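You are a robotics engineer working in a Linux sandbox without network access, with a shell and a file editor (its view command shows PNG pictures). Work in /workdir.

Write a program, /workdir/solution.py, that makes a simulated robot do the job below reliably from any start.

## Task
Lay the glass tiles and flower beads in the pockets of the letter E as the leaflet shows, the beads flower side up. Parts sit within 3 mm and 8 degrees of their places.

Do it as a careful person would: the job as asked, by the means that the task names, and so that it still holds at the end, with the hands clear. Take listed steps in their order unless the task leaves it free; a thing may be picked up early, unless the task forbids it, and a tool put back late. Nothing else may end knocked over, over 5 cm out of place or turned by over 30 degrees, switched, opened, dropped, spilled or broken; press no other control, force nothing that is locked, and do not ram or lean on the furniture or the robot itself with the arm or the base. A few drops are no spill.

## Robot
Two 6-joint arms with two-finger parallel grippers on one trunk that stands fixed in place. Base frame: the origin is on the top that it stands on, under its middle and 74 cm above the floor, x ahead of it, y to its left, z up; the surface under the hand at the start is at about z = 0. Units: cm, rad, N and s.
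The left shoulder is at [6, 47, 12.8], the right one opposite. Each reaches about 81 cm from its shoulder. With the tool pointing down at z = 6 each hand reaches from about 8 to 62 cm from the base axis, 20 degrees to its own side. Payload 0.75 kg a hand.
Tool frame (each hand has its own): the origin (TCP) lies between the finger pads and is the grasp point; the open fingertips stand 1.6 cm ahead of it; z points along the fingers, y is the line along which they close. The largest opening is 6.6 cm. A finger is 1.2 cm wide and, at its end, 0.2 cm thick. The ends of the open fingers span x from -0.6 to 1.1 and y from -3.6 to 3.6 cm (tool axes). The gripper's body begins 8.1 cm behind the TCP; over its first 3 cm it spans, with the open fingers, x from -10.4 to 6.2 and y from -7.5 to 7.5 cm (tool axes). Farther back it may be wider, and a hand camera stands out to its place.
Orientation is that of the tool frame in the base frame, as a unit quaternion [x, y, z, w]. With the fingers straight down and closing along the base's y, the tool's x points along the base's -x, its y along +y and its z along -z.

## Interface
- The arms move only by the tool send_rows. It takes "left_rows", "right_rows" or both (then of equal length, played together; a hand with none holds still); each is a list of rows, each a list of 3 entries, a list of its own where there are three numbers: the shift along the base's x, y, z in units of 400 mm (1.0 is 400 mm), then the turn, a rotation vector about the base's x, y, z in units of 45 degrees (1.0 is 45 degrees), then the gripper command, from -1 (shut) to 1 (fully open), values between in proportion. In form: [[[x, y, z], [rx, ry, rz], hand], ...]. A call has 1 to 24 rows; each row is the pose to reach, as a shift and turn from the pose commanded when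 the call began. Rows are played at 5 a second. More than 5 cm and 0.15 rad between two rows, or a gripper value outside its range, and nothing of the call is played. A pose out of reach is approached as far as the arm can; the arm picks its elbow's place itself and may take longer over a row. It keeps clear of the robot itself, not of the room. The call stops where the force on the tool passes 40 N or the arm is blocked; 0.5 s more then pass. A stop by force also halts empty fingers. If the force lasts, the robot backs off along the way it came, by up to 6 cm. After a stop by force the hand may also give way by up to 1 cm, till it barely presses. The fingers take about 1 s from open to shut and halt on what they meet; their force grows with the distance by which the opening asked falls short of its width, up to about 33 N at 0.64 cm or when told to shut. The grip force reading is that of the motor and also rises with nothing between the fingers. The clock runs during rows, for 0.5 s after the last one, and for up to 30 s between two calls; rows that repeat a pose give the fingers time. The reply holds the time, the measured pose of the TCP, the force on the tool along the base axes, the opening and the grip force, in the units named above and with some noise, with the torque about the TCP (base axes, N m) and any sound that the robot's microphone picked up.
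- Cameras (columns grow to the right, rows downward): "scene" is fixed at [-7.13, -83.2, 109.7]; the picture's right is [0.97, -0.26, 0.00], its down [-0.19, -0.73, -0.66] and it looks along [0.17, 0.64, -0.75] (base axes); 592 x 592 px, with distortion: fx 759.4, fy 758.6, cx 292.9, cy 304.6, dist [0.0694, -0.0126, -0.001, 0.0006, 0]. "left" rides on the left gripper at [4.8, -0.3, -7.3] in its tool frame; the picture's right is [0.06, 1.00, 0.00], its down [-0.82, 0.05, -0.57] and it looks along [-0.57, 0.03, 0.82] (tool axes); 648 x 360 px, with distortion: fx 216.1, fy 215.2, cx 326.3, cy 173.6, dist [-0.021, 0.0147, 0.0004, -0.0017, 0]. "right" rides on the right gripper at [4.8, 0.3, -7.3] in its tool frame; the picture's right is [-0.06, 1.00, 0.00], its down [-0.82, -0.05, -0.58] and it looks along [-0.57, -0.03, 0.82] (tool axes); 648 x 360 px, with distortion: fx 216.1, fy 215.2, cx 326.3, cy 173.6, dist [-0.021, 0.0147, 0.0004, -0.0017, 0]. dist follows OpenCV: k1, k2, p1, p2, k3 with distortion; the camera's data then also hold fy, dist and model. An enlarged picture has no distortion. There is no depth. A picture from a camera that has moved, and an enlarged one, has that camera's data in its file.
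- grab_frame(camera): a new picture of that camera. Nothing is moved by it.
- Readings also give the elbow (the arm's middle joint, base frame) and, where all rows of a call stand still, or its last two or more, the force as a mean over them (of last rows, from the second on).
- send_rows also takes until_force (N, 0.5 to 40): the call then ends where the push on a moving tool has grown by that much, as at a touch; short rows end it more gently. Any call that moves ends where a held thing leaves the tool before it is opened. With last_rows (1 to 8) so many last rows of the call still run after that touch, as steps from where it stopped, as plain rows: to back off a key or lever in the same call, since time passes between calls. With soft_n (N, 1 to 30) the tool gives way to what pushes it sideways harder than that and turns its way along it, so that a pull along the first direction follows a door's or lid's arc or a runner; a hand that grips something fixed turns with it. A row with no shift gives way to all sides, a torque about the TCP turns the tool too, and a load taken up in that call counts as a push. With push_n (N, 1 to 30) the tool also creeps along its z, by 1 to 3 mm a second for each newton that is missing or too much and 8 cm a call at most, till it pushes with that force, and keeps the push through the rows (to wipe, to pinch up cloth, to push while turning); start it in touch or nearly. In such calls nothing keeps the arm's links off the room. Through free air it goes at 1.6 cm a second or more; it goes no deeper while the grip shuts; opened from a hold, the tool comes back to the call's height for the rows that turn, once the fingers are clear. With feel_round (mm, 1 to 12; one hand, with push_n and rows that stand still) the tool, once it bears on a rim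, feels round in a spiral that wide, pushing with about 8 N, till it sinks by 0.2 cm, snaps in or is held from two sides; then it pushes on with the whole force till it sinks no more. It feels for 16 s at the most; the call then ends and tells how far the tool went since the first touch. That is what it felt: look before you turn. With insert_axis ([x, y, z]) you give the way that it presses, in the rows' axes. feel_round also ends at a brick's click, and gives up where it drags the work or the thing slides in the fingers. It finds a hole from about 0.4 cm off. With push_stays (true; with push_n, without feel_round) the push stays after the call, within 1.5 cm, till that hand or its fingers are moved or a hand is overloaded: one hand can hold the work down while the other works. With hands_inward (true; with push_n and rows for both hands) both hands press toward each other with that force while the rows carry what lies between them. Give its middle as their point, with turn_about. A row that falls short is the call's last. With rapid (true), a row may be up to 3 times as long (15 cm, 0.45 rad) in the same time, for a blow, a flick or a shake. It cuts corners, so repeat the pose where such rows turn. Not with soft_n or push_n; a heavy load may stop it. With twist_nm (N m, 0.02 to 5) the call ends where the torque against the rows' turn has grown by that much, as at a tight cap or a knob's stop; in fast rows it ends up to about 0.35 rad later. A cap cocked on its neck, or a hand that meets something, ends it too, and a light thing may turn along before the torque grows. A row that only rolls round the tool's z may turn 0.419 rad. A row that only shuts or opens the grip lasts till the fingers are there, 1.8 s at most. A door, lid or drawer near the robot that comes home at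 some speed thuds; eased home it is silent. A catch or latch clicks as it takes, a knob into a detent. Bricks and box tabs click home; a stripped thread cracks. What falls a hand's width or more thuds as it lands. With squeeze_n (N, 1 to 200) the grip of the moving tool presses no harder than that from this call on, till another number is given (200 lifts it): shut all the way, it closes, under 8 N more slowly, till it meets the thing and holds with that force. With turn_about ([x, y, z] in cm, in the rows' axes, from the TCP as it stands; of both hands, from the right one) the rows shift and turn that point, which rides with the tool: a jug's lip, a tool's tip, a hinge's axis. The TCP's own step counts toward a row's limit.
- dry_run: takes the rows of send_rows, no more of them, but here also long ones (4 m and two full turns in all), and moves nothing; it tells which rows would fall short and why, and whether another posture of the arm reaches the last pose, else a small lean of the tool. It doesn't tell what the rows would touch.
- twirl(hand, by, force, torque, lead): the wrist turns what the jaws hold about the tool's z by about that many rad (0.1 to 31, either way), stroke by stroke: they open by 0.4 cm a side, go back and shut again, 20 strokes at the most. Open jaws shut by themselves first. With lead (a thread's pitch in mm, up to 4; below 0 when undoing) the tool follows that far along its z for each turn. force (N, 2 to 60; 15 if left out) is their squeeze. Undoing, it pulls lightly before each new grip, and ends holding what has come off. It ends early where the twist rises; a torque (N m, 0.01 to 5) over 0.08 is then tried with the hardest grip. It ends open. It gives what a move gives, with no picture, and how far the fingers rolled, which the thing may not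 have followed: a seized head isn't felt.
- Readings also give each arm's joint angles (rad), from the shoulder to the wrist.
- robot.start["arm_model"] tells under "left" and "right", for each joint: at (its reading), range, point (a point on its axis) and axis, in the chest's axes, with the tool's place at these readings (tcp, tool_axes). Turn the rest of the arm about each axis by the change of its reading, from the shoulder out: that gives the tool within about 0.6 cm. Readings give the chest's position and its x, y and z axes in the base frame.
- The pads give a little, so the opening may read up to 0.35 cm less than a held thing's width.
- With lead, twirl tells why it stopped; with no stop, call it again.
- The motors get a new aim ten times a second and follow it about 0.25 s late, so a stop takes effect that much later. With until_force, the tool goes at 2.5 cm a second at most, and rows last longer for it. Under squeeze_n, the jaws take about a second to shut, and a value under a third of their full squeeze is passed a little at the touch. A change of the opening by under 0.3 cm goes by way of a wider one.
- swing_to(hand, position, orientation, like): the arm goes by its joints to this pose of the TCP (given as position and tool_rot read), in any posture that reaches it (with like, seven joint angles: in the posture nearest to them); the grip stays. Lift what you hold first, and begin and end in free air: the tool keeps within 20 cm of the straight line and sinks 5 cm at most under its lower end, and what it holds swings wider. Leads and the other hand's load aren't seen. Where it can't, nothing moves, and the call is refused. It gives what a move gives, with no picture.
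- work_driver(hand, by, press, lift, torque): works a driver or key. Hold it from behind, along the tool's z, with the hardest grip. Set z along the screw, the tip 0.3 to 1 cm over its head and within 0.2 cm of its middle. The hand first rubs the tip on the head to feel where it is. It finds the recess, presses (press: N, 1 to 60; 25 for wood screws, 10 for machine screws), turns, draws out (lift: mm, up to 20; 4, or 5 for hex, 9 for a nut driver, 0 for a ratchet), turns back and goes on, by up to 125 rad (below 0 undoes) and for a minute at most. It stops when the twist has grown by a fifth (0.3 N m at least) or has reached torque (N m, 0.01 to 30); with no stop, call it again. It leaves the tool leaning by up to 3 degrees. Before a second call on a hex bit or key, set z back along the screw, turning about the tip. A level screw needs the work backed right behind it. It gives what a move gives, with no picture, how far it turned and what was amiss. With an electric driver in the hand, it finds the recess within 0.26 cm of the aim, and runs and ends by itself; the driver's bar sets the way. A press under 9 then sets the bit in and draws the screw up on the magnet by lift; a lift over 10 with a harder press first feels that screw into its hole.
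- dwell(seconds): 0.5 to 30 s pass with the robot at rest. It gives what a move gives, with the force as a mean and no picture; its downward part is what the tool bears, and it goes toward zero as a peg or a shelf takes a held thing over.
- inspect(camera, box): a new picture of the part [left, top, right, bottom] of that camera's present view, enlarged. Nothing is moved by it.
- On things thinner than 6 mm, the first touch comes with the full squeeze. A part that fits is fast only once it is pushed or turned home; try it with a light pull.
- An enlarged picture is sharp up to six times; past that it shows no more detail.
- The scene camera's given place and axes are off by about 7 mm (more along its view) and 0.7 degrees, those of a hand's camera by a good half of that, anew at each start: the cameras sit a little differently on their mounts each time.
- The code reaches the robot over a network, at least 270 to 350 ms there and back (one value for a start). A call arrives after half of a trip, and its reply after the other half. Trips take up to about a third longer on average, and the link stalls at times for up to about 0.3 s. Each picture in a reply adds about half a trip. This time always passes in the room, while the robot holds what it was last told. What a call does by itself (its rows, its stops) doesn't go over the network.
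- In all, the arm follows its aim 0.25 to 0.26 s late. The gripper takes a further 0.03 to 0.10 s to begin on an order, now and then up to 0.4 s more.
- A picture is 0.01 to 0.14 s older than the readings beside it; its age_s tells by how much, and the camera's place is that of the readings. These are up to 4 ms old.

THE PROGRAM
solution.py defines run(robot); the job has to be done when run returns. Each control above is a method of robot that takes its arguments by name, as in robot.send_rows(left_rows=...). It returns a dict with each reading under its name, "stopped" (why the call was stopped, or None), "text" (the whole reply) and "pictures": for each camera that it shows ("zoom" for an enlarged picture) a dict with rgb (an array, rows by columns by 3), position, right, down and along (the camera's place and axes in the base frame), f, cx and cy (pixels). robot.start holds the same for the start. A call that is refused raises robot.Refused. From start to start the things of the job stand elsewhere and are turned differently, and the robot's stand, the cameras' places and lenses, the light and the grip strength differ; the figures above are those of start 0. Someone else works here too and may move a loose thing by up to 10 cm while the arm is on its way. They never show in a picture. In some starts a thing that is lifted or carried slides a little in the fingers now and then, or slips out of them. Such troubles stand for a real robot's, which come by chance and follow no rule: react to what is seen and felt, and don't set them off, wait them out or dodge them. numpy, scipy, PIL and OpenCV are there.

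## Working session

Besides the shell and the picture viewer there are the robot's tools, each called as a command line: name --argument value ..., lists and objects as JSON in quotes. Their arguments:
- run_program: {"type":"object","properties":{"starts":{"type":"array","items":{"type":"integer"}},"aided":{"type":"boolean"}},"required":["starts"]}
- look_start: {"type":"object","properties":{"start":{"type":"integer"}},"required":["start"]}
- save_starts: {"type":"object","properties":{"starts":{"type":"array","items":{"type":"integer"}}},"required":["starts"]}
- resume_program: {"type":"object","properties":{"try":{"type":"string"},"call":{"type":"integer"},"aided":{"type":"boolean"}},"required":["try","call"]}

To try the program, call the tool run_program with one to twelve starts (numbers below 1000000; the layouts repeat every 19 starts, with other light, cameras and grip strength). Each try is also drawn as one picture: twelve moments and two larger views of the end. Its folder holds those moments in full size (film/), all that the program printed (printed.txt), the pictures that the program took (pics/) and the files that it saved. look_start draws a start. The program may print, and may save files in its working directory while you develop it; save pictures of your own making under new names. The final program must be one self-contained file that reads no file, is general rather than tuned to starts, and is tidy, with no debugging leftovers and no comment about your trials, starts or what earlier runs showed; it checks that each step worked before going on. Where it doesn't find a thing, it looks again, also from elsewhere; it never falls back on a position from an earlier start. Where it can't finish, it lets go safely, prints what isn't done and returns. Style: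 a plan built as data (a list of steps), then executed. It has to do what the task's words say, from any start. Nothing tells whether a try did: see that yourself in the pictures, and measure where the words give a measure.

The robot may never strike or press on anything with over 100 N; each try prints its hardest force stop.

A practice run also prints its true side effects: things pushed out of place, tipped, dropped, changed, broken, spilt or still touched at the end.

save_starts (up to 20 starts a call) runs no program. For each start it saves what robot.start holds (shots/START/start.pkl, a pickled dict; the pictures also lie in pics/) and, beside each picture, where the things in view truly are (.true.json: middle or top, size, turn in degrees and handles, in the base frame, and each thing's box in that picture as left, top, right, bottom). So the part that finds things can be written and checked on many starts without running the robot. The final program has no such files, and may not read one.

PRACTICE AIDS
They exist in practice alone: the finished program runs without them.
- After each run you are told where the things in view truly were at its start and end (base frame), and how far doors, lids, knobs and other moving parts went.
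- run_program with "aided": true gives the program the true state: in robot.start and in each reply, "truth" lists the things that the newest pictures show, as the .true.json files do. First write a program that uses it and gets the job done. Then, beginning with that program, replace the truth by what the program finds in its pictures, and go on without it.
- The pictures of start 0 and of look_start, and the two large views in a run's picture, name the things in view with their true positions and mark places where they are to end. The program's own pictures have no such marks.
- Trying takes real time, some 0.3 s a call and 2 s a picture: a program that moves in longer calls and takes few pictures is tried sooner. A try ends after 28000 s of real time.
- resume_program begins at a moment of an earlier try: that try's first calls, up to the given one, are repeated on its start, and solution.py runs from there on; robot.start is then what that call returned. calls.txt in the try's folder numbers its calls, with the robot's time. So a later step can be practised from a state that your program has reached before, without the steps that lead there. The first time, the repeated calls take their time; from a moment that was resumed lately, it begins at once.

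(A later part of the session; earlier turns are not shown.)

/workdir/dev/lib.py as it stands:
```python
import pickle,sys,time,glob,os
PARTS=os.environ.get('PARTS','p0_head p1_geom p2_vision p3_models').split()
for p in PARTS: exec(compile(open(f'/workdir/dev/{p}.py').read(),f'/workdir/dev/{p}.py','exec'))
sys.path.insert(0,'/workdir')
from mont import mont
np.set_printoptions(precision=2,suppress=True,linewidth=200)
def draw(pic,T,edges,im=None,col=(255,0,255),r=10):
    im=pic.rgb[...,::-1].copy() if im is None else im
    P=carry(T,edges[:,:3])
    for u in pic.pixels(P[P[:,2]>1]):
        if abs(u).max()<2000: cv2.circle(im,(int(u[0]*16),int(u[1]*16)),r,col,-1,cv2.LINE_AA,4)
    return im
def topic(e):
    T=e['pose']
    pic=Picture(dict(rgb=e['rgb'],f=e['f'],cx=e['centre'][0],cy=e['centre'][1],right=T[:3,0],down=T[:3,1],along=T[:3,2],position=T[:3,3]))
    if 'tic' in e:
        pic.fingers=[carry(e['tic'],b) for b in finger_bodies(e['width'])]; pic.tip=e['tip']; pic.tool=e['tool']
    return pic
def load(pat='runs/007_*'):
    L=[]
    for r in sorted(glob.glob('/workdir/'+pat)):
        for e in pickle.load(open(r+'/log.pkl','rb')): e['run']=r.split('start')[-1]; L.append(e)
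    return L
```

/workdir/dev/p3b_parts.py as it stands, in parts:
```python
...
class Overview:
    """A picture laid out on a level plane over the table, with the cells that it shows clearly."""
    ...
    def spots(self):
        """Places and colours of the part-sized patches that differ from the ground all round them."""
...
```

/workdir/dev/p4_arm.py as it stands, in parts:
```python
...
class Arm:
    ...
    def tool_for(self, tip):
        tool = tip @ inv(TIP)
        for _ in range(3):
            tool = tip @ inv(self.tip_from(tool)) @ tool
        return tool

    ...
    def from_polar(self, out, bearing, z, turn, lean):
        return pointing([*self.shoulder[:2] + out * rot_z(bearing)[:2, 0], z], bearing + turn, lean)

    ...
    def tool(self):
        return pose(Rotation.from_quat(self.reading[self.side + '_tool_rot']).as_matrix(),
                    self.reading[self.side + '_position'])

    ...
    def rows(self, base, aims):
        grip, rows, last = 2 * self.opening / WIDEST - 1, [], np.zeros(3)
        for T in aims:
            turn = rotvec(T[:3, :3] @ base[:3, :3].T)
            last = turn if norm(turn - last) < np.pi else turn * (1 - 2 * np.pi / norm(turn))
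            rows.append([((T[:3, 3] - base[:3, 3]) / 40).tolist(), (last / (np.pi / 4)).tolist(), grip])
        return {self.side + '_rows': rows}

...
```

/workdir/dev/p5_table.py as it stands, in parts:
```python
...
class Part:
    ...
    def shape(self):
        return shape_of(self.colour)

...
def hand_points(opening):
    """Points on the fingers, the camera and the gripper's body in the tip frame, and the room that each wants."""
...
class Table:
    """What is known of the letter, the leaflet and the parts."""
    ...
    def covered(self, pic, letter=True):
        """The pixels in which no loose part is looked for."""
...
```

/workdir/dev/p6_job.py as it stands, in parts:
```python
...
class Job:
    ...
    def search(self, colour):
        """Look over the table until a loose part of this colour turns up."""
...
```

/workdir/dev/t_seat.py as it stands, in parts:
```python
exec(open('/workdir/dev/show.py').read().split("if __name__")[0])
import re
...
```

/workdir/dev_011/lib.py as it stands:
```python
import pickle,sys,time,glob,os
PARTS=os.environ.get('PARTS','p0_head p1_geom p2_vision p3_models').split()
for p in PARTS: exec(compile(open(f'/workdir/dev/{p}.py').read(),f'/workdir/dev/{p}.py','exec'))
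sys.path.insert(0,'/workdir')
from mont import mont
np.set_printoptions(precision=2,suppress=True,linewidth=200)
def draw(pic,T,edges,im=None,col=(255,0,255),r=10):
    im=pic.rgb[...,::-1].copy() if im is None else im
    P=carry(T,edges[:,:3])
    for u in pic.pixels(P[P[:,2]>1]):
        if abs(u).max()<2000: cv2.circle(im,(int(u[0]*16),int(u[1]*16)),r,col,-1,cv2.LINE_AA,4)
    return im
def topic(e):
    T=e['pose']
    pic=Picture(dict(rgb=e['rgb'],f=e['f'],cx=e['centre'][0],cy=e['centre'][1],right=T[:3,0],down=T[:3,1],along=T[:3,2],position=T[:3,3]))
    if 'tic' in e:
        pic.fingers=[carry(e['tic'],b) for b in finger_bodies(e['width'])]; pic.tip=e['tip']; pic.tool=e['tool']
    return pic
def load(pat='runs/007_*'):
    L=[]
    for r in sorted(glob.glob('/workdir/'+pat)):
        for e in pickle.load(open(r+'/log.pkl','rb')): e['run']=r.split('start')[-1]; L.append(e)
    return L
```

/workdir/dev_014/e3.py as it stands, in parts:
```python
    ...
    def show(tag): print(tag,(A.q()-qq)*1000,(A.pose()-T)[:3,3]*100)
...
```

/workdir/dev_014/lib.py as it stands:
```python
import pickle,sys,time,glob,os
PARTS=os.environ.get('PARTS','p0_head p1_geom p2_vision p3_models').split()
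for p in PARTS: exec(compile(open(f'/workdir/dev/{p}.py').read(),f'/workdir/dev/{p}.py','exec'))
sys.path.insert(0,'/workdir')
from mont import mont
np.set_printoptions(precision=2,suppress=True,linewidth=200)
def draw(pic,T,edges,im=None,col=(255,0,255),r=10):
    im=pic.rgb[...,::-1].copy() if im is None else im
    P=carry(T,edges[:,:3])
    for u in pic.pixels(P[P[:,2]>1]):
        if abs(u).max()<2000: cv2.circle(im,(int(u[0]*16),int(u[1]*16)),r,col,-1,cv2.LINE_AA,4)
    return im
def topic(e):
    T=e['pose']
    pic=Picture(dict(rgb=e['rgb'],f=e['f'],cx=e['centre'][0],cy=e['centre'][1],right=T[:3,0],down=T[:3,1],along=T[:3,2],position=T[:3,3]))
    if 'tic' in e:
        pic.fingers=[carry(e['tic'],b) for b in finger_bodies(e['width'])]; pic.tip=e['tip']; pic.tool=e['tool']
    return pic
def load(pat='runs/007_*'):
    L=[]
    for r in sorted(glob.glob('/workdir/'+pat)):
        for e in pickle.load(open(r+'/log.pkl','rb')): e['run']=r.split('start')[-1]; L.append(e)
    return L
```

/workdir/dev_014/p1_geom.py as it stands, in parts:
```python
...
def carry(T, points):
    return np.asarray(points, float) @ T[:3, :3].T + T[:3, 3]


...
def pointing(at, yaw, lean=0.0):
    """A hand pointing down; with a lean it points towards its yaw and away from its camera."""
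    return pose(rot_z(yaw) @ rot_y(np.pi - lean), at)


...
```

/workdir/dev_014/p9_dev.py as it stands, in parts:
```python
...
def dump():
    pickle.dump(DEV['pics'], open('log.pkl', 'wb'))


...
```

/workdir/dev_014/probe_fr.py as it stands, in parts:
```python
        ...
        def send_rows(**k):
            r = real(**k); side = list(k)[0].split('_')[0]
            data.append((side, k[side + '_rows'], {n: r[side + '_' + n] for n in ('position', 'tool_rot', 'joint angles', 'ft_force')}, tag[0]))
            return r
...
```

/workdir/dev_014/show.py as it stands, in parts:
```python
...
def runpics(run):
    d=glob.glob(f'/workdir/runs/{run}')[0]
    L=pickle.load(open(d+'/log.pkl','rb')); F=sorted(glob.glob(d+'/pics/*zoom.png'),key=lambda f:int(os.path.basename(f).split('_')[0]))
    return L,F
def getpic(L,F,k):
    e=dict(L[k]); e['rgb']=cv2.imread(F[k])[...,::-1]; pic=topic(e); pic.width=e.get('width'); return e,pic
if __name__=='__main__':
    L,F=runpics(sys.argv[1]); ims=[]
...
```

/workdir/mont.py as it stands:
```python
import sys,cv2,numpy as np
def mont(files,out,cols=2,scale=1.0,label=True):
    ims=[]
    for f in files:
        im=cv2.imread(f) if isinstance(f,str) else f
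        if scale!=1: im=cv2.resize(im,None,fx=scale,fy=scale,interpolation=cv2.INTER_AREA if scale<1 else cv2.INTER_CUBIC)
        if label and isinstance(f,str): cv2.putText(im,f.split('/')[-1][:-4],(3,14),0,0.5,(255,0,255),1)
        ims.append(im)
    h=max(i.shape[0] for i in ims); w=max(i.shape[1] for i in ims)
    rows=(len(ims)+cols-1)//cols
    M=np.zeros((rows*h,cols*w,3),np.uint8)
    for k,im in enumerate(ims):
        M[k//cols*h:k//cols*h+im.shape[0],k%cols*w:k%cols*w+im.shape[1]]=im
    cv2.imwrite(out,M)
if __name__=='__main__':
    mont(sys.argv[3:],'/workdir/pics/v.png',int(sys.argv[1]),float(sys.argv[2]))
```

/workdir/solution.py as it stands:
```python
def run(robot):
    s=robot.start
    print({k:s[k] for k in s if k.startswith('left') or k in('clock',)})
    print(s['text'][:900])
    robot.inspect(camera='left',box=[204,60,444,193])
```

View /workdir/pics/v.png

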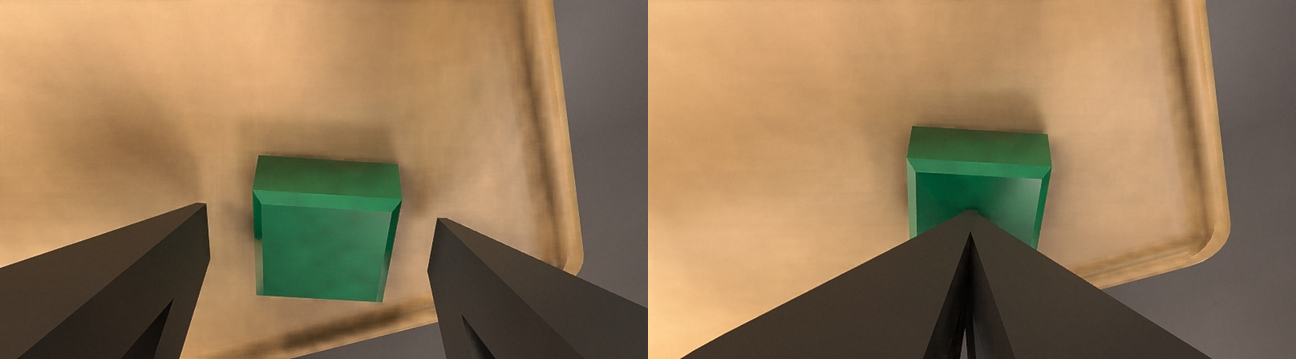

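```bash
cd /workdir && cat > dev/probe_sh.py <<'E'
def run(robot):
    import re
    r=robot.send_rows(left_rows=[[[0,0,-0.9/40],[0,0,0],-1]]*2)
    print(robot.start['left_position'],r['left_position'],r['left_grip_width'])
    s=robot.start; side='right'
    class A(Arm):
        def __init__(self):
            self.robot,self.side,self.sign,self.reading=robot,side,1,r
            self.shoulder=np.array([6,-47,12.8]); self.errors=np.zeros(12); self.slack=np.zeros(6); self.opening=3.7
            self.aimed_axes=self.tool()[:3,:3]
    arm=A(); out=[]
    for bearing in (1.42,0.3):
      for z in (0.7,3.1,5.8):
        for turn in (0,-0.4,0.8,-1.2,1.57,2.2,2.7):
            row=[]
            for lean in np.radians([-32,-15,0,15,32]):
                radii=list(np.arange(18,7.4,-0.5))
                tips=[arm.from_polar(25,bearing,12,turn,lean),arm.from_polar(22,bearing,z,turn,lean)]+[arm.from_polar(x,bearing,z,turn,lean) for x in radii]
                try: t=robot.dry_run(**arm.rows(arm.aim(),[arm.tool_for(T) for T in tips]))['text']
                except robot.Refused as x: t='row 1: '+str(x)
                m=re.search(r'\(row (\d+): ([^;]*)',t)
                k=int(m[1]) if m else 25
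                row.append((([25,22]+radii+[7])[k-1], m[2] if m else ''))
                out.append((bearing,z,turn,lean,*row[-1]))
    import pickle; pickle.dump(out,open('reach.pkl','wb'))
E
python3 - <<'E'
t='\n\n'.join(open(f'/workdir/dev/{p}.py').read() for p in 'p0_head p1_geom p2_vision p3_models p3b_parts p4_arm probe_sh'.split())
open('/workdir/solution.py','w').write(''.join(l for l in t.splitlines(True) if not l.rstrip().endswith('# DEV')))
E
```

```text
(no output)
```

resume_program --try "016_start18" --call 80 --aided true

```text
start 18: the program ran to its end; ended at 172 s after 211 calls; force stops 0; side effects: mo l5 is still touched; picture: runs/018_start18/film.png
truly, at the start (base frame, cm): pocketed ee letter middle [38.2, 11.2, 1.3], turned -90.0 degrees; glass tile middle [51.1, 31.5, 0.6], turned -147.0 degrees; glass tile middle [35.4, 49.2, 0.6], turned 130.0 degrees; glass tile middle [39.3, -4.5, 1.0], turned 64.0 degrees; flower bead middle [26.4, 27.4, 1.0], turned 66.0 degrees; glass tile middle [18.6, 40.2, 0.6], turned 106.0 degrees; glass tile middle [42.7, 36.5, 1.0], turned -5.0 degrees; flower bead middle [18.6, 29.9, 0.6], turned -31.0 degrees; glass tile middle [52.0, 1.1, 0.6], turned 113.0 degrees; glass tile middle [17.7, -6.1, 0.6], turned -151.0 degrees; flower bead middle [12.4, -9.9, 0.6], turned -7.0 degrees; glass tile middle [12.3, 12.5, 0.6], turned -21.0 degrees; glass tile middle [28.1, -5.3, 1.0], turned 60.0 degrees; glass tile middle [25.5, -25.3, 0.6], turned 22.0 degrees; glass tile middle [33.7, -3.1, 1.0], turned -83.0 degrees; glass tile middle [35.1, -23.5, 0.6], turned -56.0 degrees
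truly, at the end (base frame, cm): pocketed ee letter middle [38.2, 11.2, 1.3], turned -89.0 degrees; glass tile middle [51.1, 31.5, 0.6], turned -147.0 degrees; glass tile middle [35.4, 49.2, 0.6], turned 130.0 degrees; glass tile middle [39.3, -4.7, 1.0], turned 64.0 degrees; flower bead middle [26.4, 27.4, 1.0], turned 66.0 degrees; glass tile middle [18.6, 40.2, 0.6], turned 106.0 degrees; glass tile middle [42.7, 36.5, 1.0], turned -5.0 degrees; flower bead middle [18.6, 29.9, 0.6], turned -31.0 degrees; glass tile middle [52.0, 1.1, 0.6], turned 113.0 degrees; glass tile middle [47.1, 15.9, 2.7], turned -90.0 degrees; flower bead middle [12.4, -9.9, 0.6], turned -7.0 degrees; glass tile middle [12.3, 12.5, 0.6], turned -21.0 degrees; glass tile middle [28.1, -5.4, 1.0], turned 60.0 degrees; glass tile middle [25.5, -25.3, 0.6], turned 22.0 degrees; glass tile middle [33.7, -3.2, 1.0], turned -83.0 degrees; glass tile middle [35.1, -23.5, 0.6], turned -56.0 degrees
[39.3, -4.3, 2.85] [39.44, -4.46, 2.94] 2.11
```

```bash
cd /workdir && cat > dev/t_reach.py <<'E'
import os
os.environ['PARTS']='p0_head p1_geom p2_vision p3_models p3b_parts p4_arm p5_table'
exec(open('/workdir/dev/lib.py').read())
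O=pickle.load(open('/workdir/runs/018_start18/reach.pkl','rb'))
import collections
print(collections.Counter(o[5] for o in O))
code={}
for i in range(0,len(O),5):
    print(O[i][:3],' '.join('%5.1f%s'%(o[4],code.setdefault(o[5],'abcdefg'[len(code)])) for o in O[i:i+5]))
print(code)
E
python3 dev/t_reach.py
```

```text
Counter({"the arm would meet the robot's body": 180, 'joint 6 at its end (1 is at the shoulder)': 30})
(1.42, 0.7, 0)  10.0a  11.0a  12.5a  18.0a  18.0a
(1.42, 0.7, -0.4)  11.0a  12.5a  14.0a  17.5a  18.0a
(1.42, 0.7, 0.8)  13.0a  15.0a  16.0a  17.0a  18.0a
(1.42, 0.7, -1.2)  15.0a  15.5a  16.5a  17.5a  18.0a
(1.42, 0.7, 1.57)  17.0a  16.5a  16.5a  16.0a  17.0a
(1.42, 0.7, 2.2)  25.0b  25.0b  25.0b  25.0b  25.0b
(1.42, 0.7, 2.7)  25.0b  25.0b  25.0b  25.0b  25.0b
(1.42, 3.1, 0)  10.5a  11.0a  11.5a  14.0a  18.0a
(1.42, 3.1, -0.4)  11.5a  12.0a  13.0a  15.0a  18.0a
(1.42, 3.1, 0.8)  13.0a  14.5a  15.5a  17.0a  18.0a
(1.42, 3.1, -1.2)  14.5a  15.0a  15.5a  17.0a  18.0a
(1.42, 3.1, 1.57)  16.0a  16.0a  16.0a  15.5a  15.5a
(1.42, 3.1, 2.2)  25.0b  25.0b  25.0b  25.0b  25.0b
(1.42, 3.1, 2.7)  25.0b  25.0b  25.0b  25.0b  25.0b
(1.42, 5.8, 0)  10.5a  11.0a  11.0a  12.0a  15.0a
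(1.42, 5.8, -0.4)  11.5a  12.0a  12.5a  13.0a  14.0a
(1.42, 5.8, 0.8)  13.0a  13.5a  14.5a  15.0a  16.0a
(1.42, 5.8, -1.2)  13.5a  13.5a  14.0a  15.0a  16.0a
(1.42, 5.8, 1.57)  15.5a  15.0a  15.0a  14.5a  14.5a
(1.42, 5.8, 2.2)  25.0b  25.0b  25.0b  25.0b  25.0b
(1.42, 5.8, 2.7)  25.0b  25.0b  25.0b  25.0b  25.0b
(0.3, 0.7, 0)  10.5a  11.0a  13.0a  18.0a  18.0a
(0.3, 0.7, -0.4)  11.0a  12.5a  14.0a  18.0a  18.0a
(0.3, 0.7, 0.8)  13.5a  15.5a  17.0a  18.0a  18.0a
(0.3, 0.7, -1.2)  14.5a  16.0a  17.5a  18.0a  18.0a
(0.3, 0.7, 1.57)  17.0a  17.0a  17.0a  17.0a  16.5a
(0.3, 0.7, 2.2)  18.0a  18.0a  17.0a  15.5a  14.0a
(0.3, 0.7, 2.7)  22.0a  18.0a  15.0a  13.0a  11.5a
(0.3, 3.1, 0)  11.0a  11.0a  12.0a  13.5a  18.0a
(0.3, 3.1, -0.4)  11.5a  12.0a  13.0a  15.0a  18.0a
(0.3, 3.1, 0.8)  14.0a  14.5a  16.0a  17.5a  18.0a
(0.3, 3.1, -1.2)  14.5a  15.5a  16.5a  17.5a  18.0a
(0.3, 3.1, 1.57)  16.5a  16.5a  16.5a  16.0a  16.0a
(0.3, 3.1, 2.2)  18.0a  18.0a  16.0a  15.0a  14.0a
(0.3, 3.1, 2.7)  22.0a  16.0a  14.0a  13.0a  12.0a
(0.3, 5.8, 0)  11.0a  11.0a  11.5a  12.0a  15.0a
(0.3, 5.8, -0.4)  11.5a  11.5a  12.0a  13.0a  14.0a
(0.3, 5.8, 0.8)  14.0a  14.0a  14.5a  15.0a  16.5a
(0.3, 5.8, -1.2)  14.0a  14.5a  15.0a  15.5a  16.5a
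(0.3, 5.8, 1.57)  15.5a  15.5a  15.5a  15.0a  15.0a
(0.3, 5.8, 2.2)  17.0a  15.5a  14.5a  14.0a  13.5a
(0.3, 5.8, 2.7)  18.0a  14.0a  13.0a  12.0a  12.0a
{"the arm would meet the robot's body": 'a', 'joint 6 at its end (1 is at the shoulder)': 'b'}
```

```bash
cd /workdir && cat >> dev/t_reach.py <<'E'
print()
pts,_=hand_points(3.7)
def tipat(r,b,z,turn,lean): return pointing([r*np.cos(b),r*np.sin(b),z],b+turn,lean)
rows=[]
for b,z,turn,lean,r,why in O:
    if r>=18 or 'joint' in why: continue
    P=carry(tipat(r+0.25,b,z,turn,lean),pts); rad=np.hypot(P[:,0],P[:,1])
    low=P[:,2]<16
    k=np.argmin(np.where(low,rad,99)); rows.append((b,z,turn,np.degrees(lean),r,rad[k],P[k,2],*pts[k]))
R=np.array(rows)
for t in sorted(set(R[:,2])):
    for l in sorted(set(R[:,3].round())):
        q=R[(R[:,2]==t)&(R[:,3].round()==l)]
        if len(q): print(t,l,'min rad',q[:,5].round(1),'z',q[:,6].round(),q[0,7:])
E
python3 dev/t_reach.py | tail -36 | cut -c1-140; python3 - <<'E'
import json,glob,numpy as np
res={}
for f in glob.glob('/workdir/shots/*/pics/*.true.json'):
    d=json.load(open(f)); d=d if isinstance(d,list) else d.get('things',d); s=int(f.split('/')[3])
    for t in d:
        if t['name'] in('glass tile','flower bead'):
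            c=np.array(t.get('centre',t.get('middle')))[:2]
            res.setdefault(s,set()).add((round(float(min(np.linalg.norm(c-[6,47]),np.linalg.norm(c-[6,-47]))),1),round(float(np.linalg.norm(c)),1)))
for s in sorted(res): print(s,len(res[s]),'shoulder',sorted(r[0] for r in res[s])[:2],'base',sorted(r[1] for r in res[s])[:2])
E
```

```text
{"the arm would meet the robot's body": 'a', 'joint 6 at its end (1 is at the shoulder)': 'b'}

-1.2 -32.0 min rad [8.8 8.4 9.2 8.4 8.4 9.7] z [12. 14. 16. 12. 14. 16.] [ 5.75 -7.5  -9.65]
-1.2 -15.0 min rad [7.7 7.2 7.  8.2 7.7 8. ] z [12. 14. 16. 12. 14. 16.] [ 5.75 -7.5  -9.65]
-1.2 0.0 min rad [8.1 7.2 5.8 9.1 8.1 6.7] z [10. 13. 15. 14. 13. 15.] [ 5.75 -7.5  -9.65]
-1.2 15.0 min rad [9.1 8.6 6.7 9.1 7.2] z [ 9. 12. 14. 12. 14.] [ 2.98 -7.5  -9.65]
-1.2 32.0 min rad [7.7 8.1] z [14. 14.] [ 0.22 -7.5  -9.65]
-0.4 -32.0 min rad [9.1 9.6 9.7 9.1 9.6 9.7] z [13. 15. 15. 13. 15. 15.] [ 7.7  -2.3  -9.55]
-0.4 -15.0 min rad [7.3 6.8 7.6 7.3 6.8 7.1] z [12. 14. 15. 12. 14. 15.] [ 7.7  -2.3  -9.55]
-0.4 0.0 min rad [6.3 5.3 4.8 6.3 5.3 4.4] z [10. 13. 15. 10. 13. 15.] [ 7.7  -2.3  -9.55]
-0.4 15.0 min rad [7.3 5.2 3.7 5.2 3.7] z [12. 15. 13. 15. 13.] [  5.75  -7.5  -13.65]
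-0.4 32.0 min rad [2.2 2.2] z [14. 14.] [  5.75  -7.5  -13.65]
0.0 -32.0 min rad [8.8 9.3 9.4 9.3 9.8 9.9] z [13. 15. 15. 13. 15. 15.] [ 7.7   0.   -9.55]
0.0 -15.0 min rad [6.3 6.3 7.1 6.3 6.3 7.1] z [12. 14. 15. 12. 14. 15.] [ 7.7   0.   -9.55]
0.0 0.0 min rad [5.  4.  3.5 5.5 4.5 4. ] z [10. 13. 15. 10. 13. 15.] [ 7.7   0.   -9.55]
0.0 15.0 min rad [4.3 2.3 3.8 2.3] z [10. 13. 10. 13.] [ 7.7   0.   -9.55]
0.0 32.0 min rad [3.1 3.1] z [14. 14.] [  5.75   0.   -13.65]
0.8 -32.0 min rad [ 9.7  9.7 10.7 10.1 10.5 11.7] z [12. 14. 15. 12. 14. 15.] [ 5.75  7.5  -9.65]
0.8 -15.0 min rad [8.3 7.8 9.3 8.8 7.8 9.8] z [12. 14. 15. 12. 14. 15.] [ 5.75  7.5  -9.65]
0.8 0.0 min rad [7.  6.5 5.5 7.9 7.  5.5] z [10. 13. 15. 10. 13. 15.] [ 5.75  7.5  -9.65]
0.8 15.0 min rad [5.7 5.7 4.3 6.2 4.3] z [12. 15. 14. 15. 14.] [  5.75   7.5  -13.65]
0.8 32.0 min rad [4.2 4.5] z [14. 14.] [  5.75   7.5  -13.65]
1.57 -32.0 min rad [9.8 8.8 8.6 9.8 9.3 8.6] z [12. 14. 16. 12. 14. 16.] [ 5.75  7.5  -9.65]
1.57 -15.0 min rad [9.3 8.8 7.8 9.8 9.3 8.3] z [11. 13. 16. 11. 13. 16.] [ 2.98  7.5  -9.65]
1.57 0.0 min rad [9.3 8.8 7.8 9.8 9.3 8.3] z [10. 13. 15. 10. 13. 15.] [ 0.22  7.5  -9.65]
1.57 15.0 min rad [8.8 8.3 7.3 9.8 8.8 7.8] z [11. 13. 16. 11. 13. 16.] [-2.55  7.5  -9.65]
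1.57 32.0 min rad [9.8 8.3 7.8 9.3 8.8 8.3] z [12. 14. 15. 12. 14. 15.] [-5.32  7.5  -9.65]
2.2 -32.0 min rad [6.5] z [11.] [-5.32  7.5  -9.65]
2.2 -15.0 min rad [5.3] z [13.] [-8.08  7.5  -9.65]
2.2 0.0 min rad [6.5 5.8 4.5] z [10. 13. 15.] [-10.85   7.5   -9.65]
2.2 15.0 min rad [5.4 4.9 9.3] z [13. 15. 16.] [-10.85   7.5   -9.65]
2.2 32.0 min rad [ 5.9  7.8 10.9] z [15. 16. 13.] [-10.85   7.5   -9.65]
2.7 -15.0 min rad [0.9 1.4] z [13. 12.] [-10.85   7.5  -13.65]
2.7 0.0 min rad [3.1 2.5 2.2] z [10. 13. 15.] [-10.85   7.5   -9.65]
2.7 15.0 min rad [4.4 4.4 9.9] z [13. 15. 13.] [-10.85   7.5   -9.65]
2.7 32.0 min rad [ 6.7  9.5 11.1] z [15. 16.  6.] [-10.85   3.75  -9.65]
0 15 shoulder [16.9, 21.8] base [13.9, 15.7]
1 15 shoulder [21.2, 26.1] base [10.3, 13.7]
2 15 shoulder [18.6, 19.4] base [12.7, 17.8]
3 15 shoulder [13.8, 21.1] base [8.1, 14.2]
4 15 shoulder [13.7, 17.6] base [14.2, 15.2]
5 15 shoulder [13.9, 17.0] base [9.2, 11.7]
6 15 shoulder [14.3, 16.7] base [10.4, 12.3]
7 15 shoulder [24.3, 28.7] base [14.5, 19.9]
8 15 shoulder [15.8, 18.1] base [13.3, 20.1]
9 15 shoulder [16.7, 18.4] base [11.9, 13.2]
10 15 shoulder [24.1, 25.1] base [22.2, 32.6]
11 15 shoulder [14.8, 16.6] base [12.6, 14.9]
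12 15 shoulder [21.6, 23.7] base [12.2, 18.2]
13 15 shoulder [13.0, 18.3] base [10.0, 14.7]
14 15 shoulder [11.3, 21.3] base [11.4, 14.2]
15 15 shoulder [23.5, 29.2] base [16.5, 20.6]
16 14 shoulder [14.0, 16.7] base [8.7, 10.2]
17 15 shoulder [13.1, 20.1] base [11.6, 11.6]
18 15 shoulder [14.3, 21.2] base [15.9, 17.5]
```

```bash
cd /workdir && cat > dev/t_cov.py <<'E'
exec(open('/workdir/dev/show.py').read().split("if __name__")[0])
L,F=runpics(sys.argv[1]); ims=[]
for k in map(int,sys.argv[2:]):
    e,pic=getpic(L,F,k); t=Table(); t.letter,t.leaflet,t.filled=e['letter'],e['leaflet'],e['filled']
    m=t.covered(pic); im=pic.rgb[...,::-1].copy()
    cv2.drawContours(im,cv2.findContours(m,cv2.RETR_LIST,cv2.CHAIN_APPROX_NONE)[0],-1,(0,0,255),1)
    view=Overview(pic,0.9,0.25,m); S=view.spots(); print(k,[(xy.round(1).tolist(),c) for xy,c in S],deg(t.leaflet) if 'deg' in dir() else t.leaflet[:2,3])
    cv2.putText(im,str(k),(3,16),0,0.6,(0,0,255),2); ims.append(im[:359,:648] if im.shape[0]<400 else np.pad(im[150:509],((0,0),(0,648-im.shape[1]),(0,0))))
mont(ims,'/workdir/pics/v.png',2,1.0)
E
grep -E "leaflet|stock|scene letter" runs/016_start14/log.txt | cut -c1-120; python3 dev/t_cov.py 016_start14 10 239 234 270 | cut -c1-400
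```

```text
   0.0 p-1 ===== find the letter and the leaflet
   7.0 p1 leaflet 133 1.00 [489.98 -17.69   0.     0.     0.    -6.25]
  64.2 p10 scene letter 550 1.00 [ 1.91 -1.99  0.    0.    0.   -0.33]
  64.2 p10 stock [0.2  0.19] 20
10 [([7.7, -35.8], 'yellow'), ([10.9, -8.5], 'white'), ([10.7, -2.3], 'red'), ([11.2, 20.4], 'green'), ([12.8, -27.0], 'green'), ([12.6, -15.9], 'green'), ([24.2, -19.3], 'green'), ([25.0, 17.3], 'green'), ([27.0, -43.8], 'yellow'), ([27.5, -35.4], 'purple'), ([27.6, 10.0], 'purple'), ([31.6, 3.0], 'blue'), ([34.0, -26.2], 'blue'), ([39.7, -23.9], 'red'), ([42.1, -0.0], 'white'), ([42.5, 5.4], 'wh
239 [] [49.2  -1.58]
234 [([27.4, 10.9], 'purple')] [49.2  -1.58]
270 [([43.9, -17.4], 'white')] [49.2  -1.58]
```

View /workdir/pics/v.png

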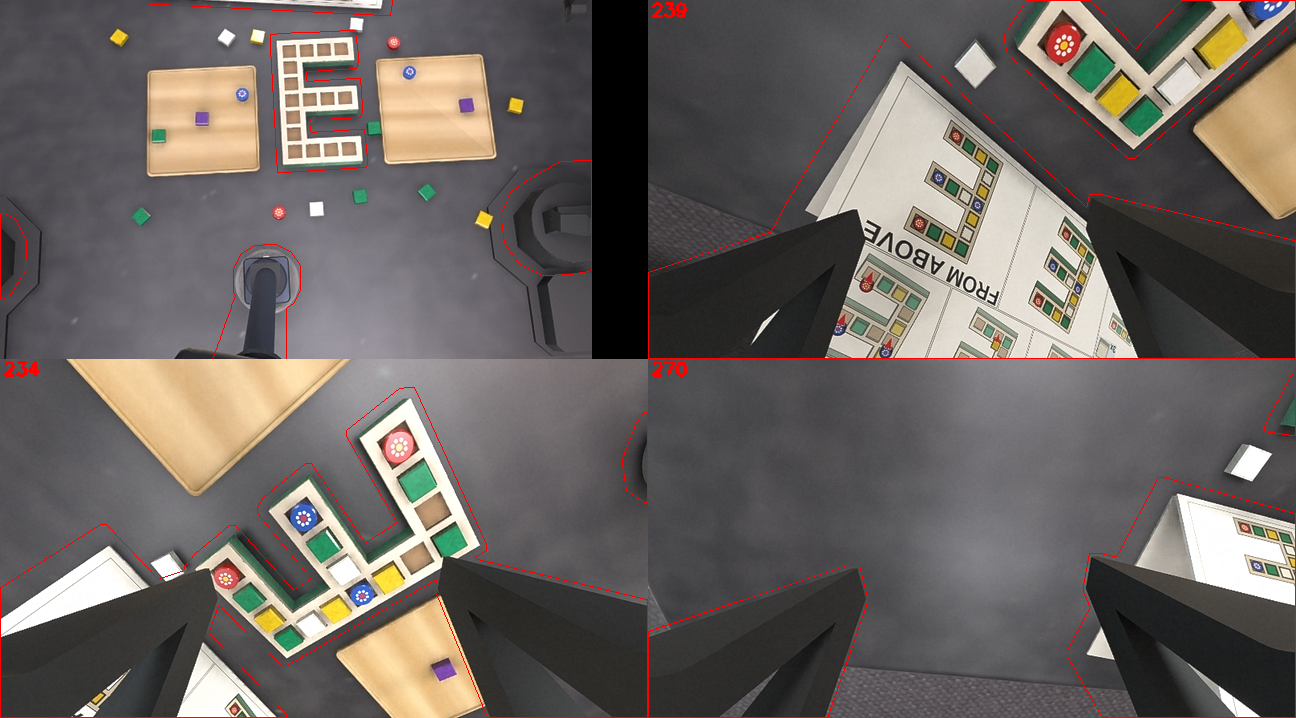

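```bash
cd /workdir && ls && wc -l dev/p*.py && cat dev/p0_head.py dev/p1_geom.py dev/p2_vision.py
```

```text
a1.py
a2.py
a3.py
a4.py
a5.py
build.py
dev
dev_011
dev_014
drift.py
m1.py
mont.py
pics
push.py
rep.py
runs
shots
solution.py
start0
swings.py
   14 dev/p0_head.py
   76 dev/p1_geom.py
  137 dev/p2_vision.py
  126 dev/p3_models.py
  278 dev/p3b_parts.py
  228 dev/p4_arm.py
  241 dev/p5_table.py
  636 dev/p6_job.py
   45 dev/p9_dev.py
   37 dev/probe_fr.py
   25 dev/probe_sh.py
 1843 total
"""Lay the tiles and flower beads into the pockets of the letter E.

Lengths are in cm, angles in rad, and poses are 4 x 4 matrices.
"""
from collections import namedtuple
from functools import lru_cache, partial
from itertools import product

import cv2
import numpy as np
from numpy.linalg import inv, norm
from scipy.optimize import least_squares, linear_sum_assignment
from scipy.spatial.transform import Rotation


# ------------------------------------------------------------------ geometry

def pose(rot=np.eye(3), at=(0, 0, 0)):
    T = np.eye(4)
    T[:3, :3], T[:3, 3] = rot, at
    return T


def shift(x=0.0, y=0.0, z=0.0):
    return pose(at=(x, y, z))


def carry(T, points):
    return np.asarray(points, float) @ T[:3, :3].T + T[:3, 3]


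def rot_y(a):
    return np.array([[np.cos(a), 0, np.sin(a)], [0, 1, 0], [-np.sin(a), 0, np.cos(a)]])


def rot_z(a):
    return np.array([[np.cos(a), -np.sin(a), 0], [np.sin(a), np.cos(a), 0], [0, 0, 1]])


def rotvec(R):
    return Rotation.from_matrix(R).as_rotvec()


def twist(v):
    """The pose of a shift v[:3] and a rotation vector v[3:]."""
    return pose(Rotation.from_rotvec(v[3:]).as_matrix(), v[:3])


def untwist(T):
    return np.r_[T[:3, 3], rotvec(T[:3, :3])]


def wrap(a, period=2 * np.pi):
    return (a + period / 2) % period - period / 2


def yaw_of(T):
    return np.arctan2(-T[0, 1], T[1, 1])


def tilt_of(T):
    return np.arccos(np.clip(T[2, 2], -1, 1))


def flat(x, y, z, yaw):
    return pose(rot_z(yaw), (x, y, z))


def level(T, z=None):
    return flat(T[0, 3], T[1, 3], T[2, 3] if z is None else z, yaw_of(T))


def apart(a, b):
    """The level distance between two poses."""
    return norm((a - b)[:2, 3])


def turned_like(T, yaw, period):
    """The same pose of a symmetric thing, with its frame turned as near as can be to a yaw."""
    return T @ flat(0, 0, 0, period * np.round(wrap(yaw - yaw_of(T)) / period))


def pointing(at, yaw, lean=0.0):
    """A hand pointing down; with a lean it points towards its yaw and away from its camera."""
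    return pose(rot_z(yaw) @ rot_y(np.pi - lean), at)


def grid(*axes):
    return np.stack(np.meshgrid(*axes, indexing='ij'), -1).reshape(-1, len(axes))


# ------------------------------------------------------------------ pictures and edge fitting

class Picture:
    """An undistorted picture with the pose of its camera."""

    def __init__(self, data):
        self.rgb = np.ascontiguousarray(data['rgb'])
        self.f, self.centre = data['f'], np.array([data['cx'], data['cy']])
        axes = np.array([data['right'], data['down'], data['along']]).T
        self.pose = pose(Rotation.from_matrix(axes).as_matrix(), data['position'])
        self.soft = cv2.GaussianBlur(self.rgb.astype(np.float32) + 15, (0, 0), 0.8)
        self.log, self.fingers = np.log(self.soft), []

    def pixels(self, points):
        """Pixels of points that are given in the camera's frame."""
        return points[..., :2] / np.maximum(points[..., 2:], 0.5) * self.f + self.centre

    def grounded(self, T, z):
        """A pose in the camera's frame, moved along the line of sight to a known height and levelled."""
        sight = self.pose[:3, :3] @ T[:3, 3]
        return flat(*self.pose[:3, 3] + sight * (z - self.pose[2, 3]) / sight[2], yaw_of(self.pose @ T))

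    def inside(self, uv, border=3):
        high, wide = self.rgb.shape[:2]
        return ((uv >= border) & (uv < [wide - border, high - border])).all(-1)

    def mask(self, bodies, grow=0):
        """Pixels covered by convex bodies, each given by its corners in the camera's frame."""
        mask = np.zeros(self.rgb.shape[:2], np.uint8)
        for corners in bodies:
            ahead, behind = corners[corners[:, 2] > 1], corners[corners[:, 2] <= 1]
            cuts = [a + (b - a) * (a[2] - 1) / (a[2] - b[2]) for a, b in product(ahead, behind)]
            if len(ahead):
                cv2.fillConvexPoly(mask, cv2.convexHull(np.round(self.pixels(np.vstack([ahead] + cuts))).astype(np.int32)), 1)
        return cv2.dilate(mask, np.ones((2 * grow + 1,) * 2, np.uint8))


def sample(image, uv):
    """Values of an image at an array of pixels."""
    rows = np.asarray(uv, np.float32).reshape(-1, 2)
    padded = np.resize(rows, (len(rows) // 512 + 1, 512, 2))
    values = cv2.remap(image, padded, None, cv2.INTER_LINEAR, borderMode=cv2.BORDER_REPLICATE)
    return values.reshape(-1, *image.shape[2:])[:len(rows)].reshape(*uv.shape[:-1], *image.shape[2:])


def along(corners, step, margin, closed=True):
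    """Points on a polyline as rows of position and direction."""
    corners = np.asarray(corners, float)
    rows = []
    for a, b in zip(corners, np.roll(corners, -1, 0) if closed else corners[1:]):
        length = norm(b - a)
        count = max(int(length / step), 1)
        spots = np.linspace(margin, length - margin, count) if count > 1 else [length / 2]
        rows += [np.r_[a + (b - a) * s / length, (b - a) / length] for s in spots]
    return np.array(rows)


def project_edges(pic, poses, edges):
    """Camera-frame points, pixels and picture normals of edge points, for one pose or many."""
    turn = np.swapaxes(poses[..., :3, :3], -1, -2)
    points = edges[:, :3] @ turn + poses[..., None, :3, 3]
    uv = pic.pixels(points)
    step = pic.pixels(points + 0.01 * edges[:, 3:] @ turn) - uv
    normal = step[..., ::-1] * [-1, 1] / (norm(step, axis=-1, keepdims=True) + 1e-9)
    return points, uv, normal


def contrast(before, after, sided):
    """Strength of an edge. A sided one must be brighter on its left; any other only has to differ."""
    step = before - after
    return 0.7 * step[..., 2] + 0.3 * step[..., 1] if sided else np.sqrt((step ** 2).mean(-1))


def nearby(T, spans, steps):
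    """Poses round T, shifted along its x and y, raised along the line of sight and turned."""
    offsets = grid(*[np.arange(-int(span / step), int(span / step) + 1) * step for span, step in zip(spans, steps)])
    sight = inv(T)[:3, 3]
    poses = np.tile(np.eye(4), (len(offsets), 1, 1))
    poses[:, :3, :3] = Rotation.from_euler('z', offsets[:, 3:]).as_matrix()
    poses[:, :3, 3] = offsets[:, :3] * [1, 1, 0] + offsets[:, 2:3] * sight / max(sight[2], 1)
    return T @ poses, offsets


def score_poses(pic, poses, edges, reach, cap, sided=False, hidden=None):
    """Mean edge strength, capped per point, for each of many poses in the camera's frame."""
    image = cv2.GaussianBlur(pic.log, (0, 0), 0.5 * reach)
    scores = []
    for first in range(0, len(poses), 2000):
        _, uv, normal = project_edges(pic, poses[first:first + 2000], edges)
        strength = contrast(sample(image, uv - reach * normal), sample(image, uv + reach * normal), sided)
        seen = pic.inside(uv) if hidden is None else pic.inside(uv) & (sample(hidden, uv) == 0)
        scores.append(np.where(seen, np.tanh(strength / cap), 0.2).mean(1))
    return np.concatenate(scores)


Fit = namedtuple('Fit', 'pose found share score')


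def fit_edges(pic, start, model, sigma, ranges, floor, sided=False, hidden=None, prior=None):
    """Pull a model's pose in the camera's frame onto the picture's edges.

    model(pose) gives the edge points that face the camera. sigma says how far each of the six
    freedoms, in the axes of the prior pose, is expected to stray from that pose.
    """
    T, prior = start, start if prior is None else prior
    stiffness = np.diag(1 / np.square(sigma))
    for reach in ranges:
        points, uv, normal = project_edges(pic, T, model(T))
        seen = pic.inside(uv) & (points[:, 2] > 1)
        if hidden is not None:
            seen &= sample(hidden, uv) == 0
        if seen.sum() < 8:
            return Fit(T, 0, 0.0, 0.0)
        points, uv, normal = points[seen], uv[seen], normal[seen]
        steps = np.arange(-reach - 1.5, reach + 1.6, 0.5)
        profile = sample(pic.soft, uv[:, None] + steps[:, None] * normal[:, None])
        profile /= profile.mean(1, keepdims=True)
        strength, steps = contrast(profile[:, :-4], profile[:, 4:], sided), steps[3:-3]
        low, mid, high = strength[:, :-2], strength[:, 1:-1], strength[:, 2:]
        peaks = np.where((mid >= low) & (mid >= high) & (mid > floor), np.tanh(mid / (4 * floor)) + 0.2 * mid, 0)
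        best = np.arange(len(uv)), np.argmax(peaks * np.exp(-(steps / reach) ** 2), 1)
        bend = np.minimum(low[best] + high[best] - 2 * mid[best], -1e-6)
        offset = steps[best[1]] + np.clip(0.25 * (low[best] - high[best]) / bend, -0.25, 0.25)
        found = peaks[best] > 0
        pull = pic.f / points[:, 2:] * np.c_[normal, -(normal * points[:, :2]).sum(1) / points[:, 2]]
        J = np.c_[pull @ prior[:3, :3], np.cross(points - T[:3, 3], pull) @ prior[:3, :3]]
        away, move = untwist(inv(prior) @ T), np.zeros(6)
        for width in (0.6, 0.4, 0.3, 0.25, 0.25):
            weight = found / (1 + ((offset - J @ move) / (width * reach)) ** 2) ** 2 / (0.4 * reach) ** 2
            information = J.T @ (J * weight[:, None]) + stiffness
            move = np.linalg.solve(information, J.T @ (weight * offset) - stiffness @ away)
        local = inv(prior) @ T
        T = prior @ pose(twist(move)[:3, :3] @ local[:3, :3], local[:3, 3] + move[:3])
    miss = np.where(found, np.abs(offset - J @ move), np.inf)
    return Fit(T, int((miss < 1).sum()), np.mean(miss < 1), np.mean(np.exp(-miss ** 2) * np.tanh(mid[best] / (3 * floor))))
```

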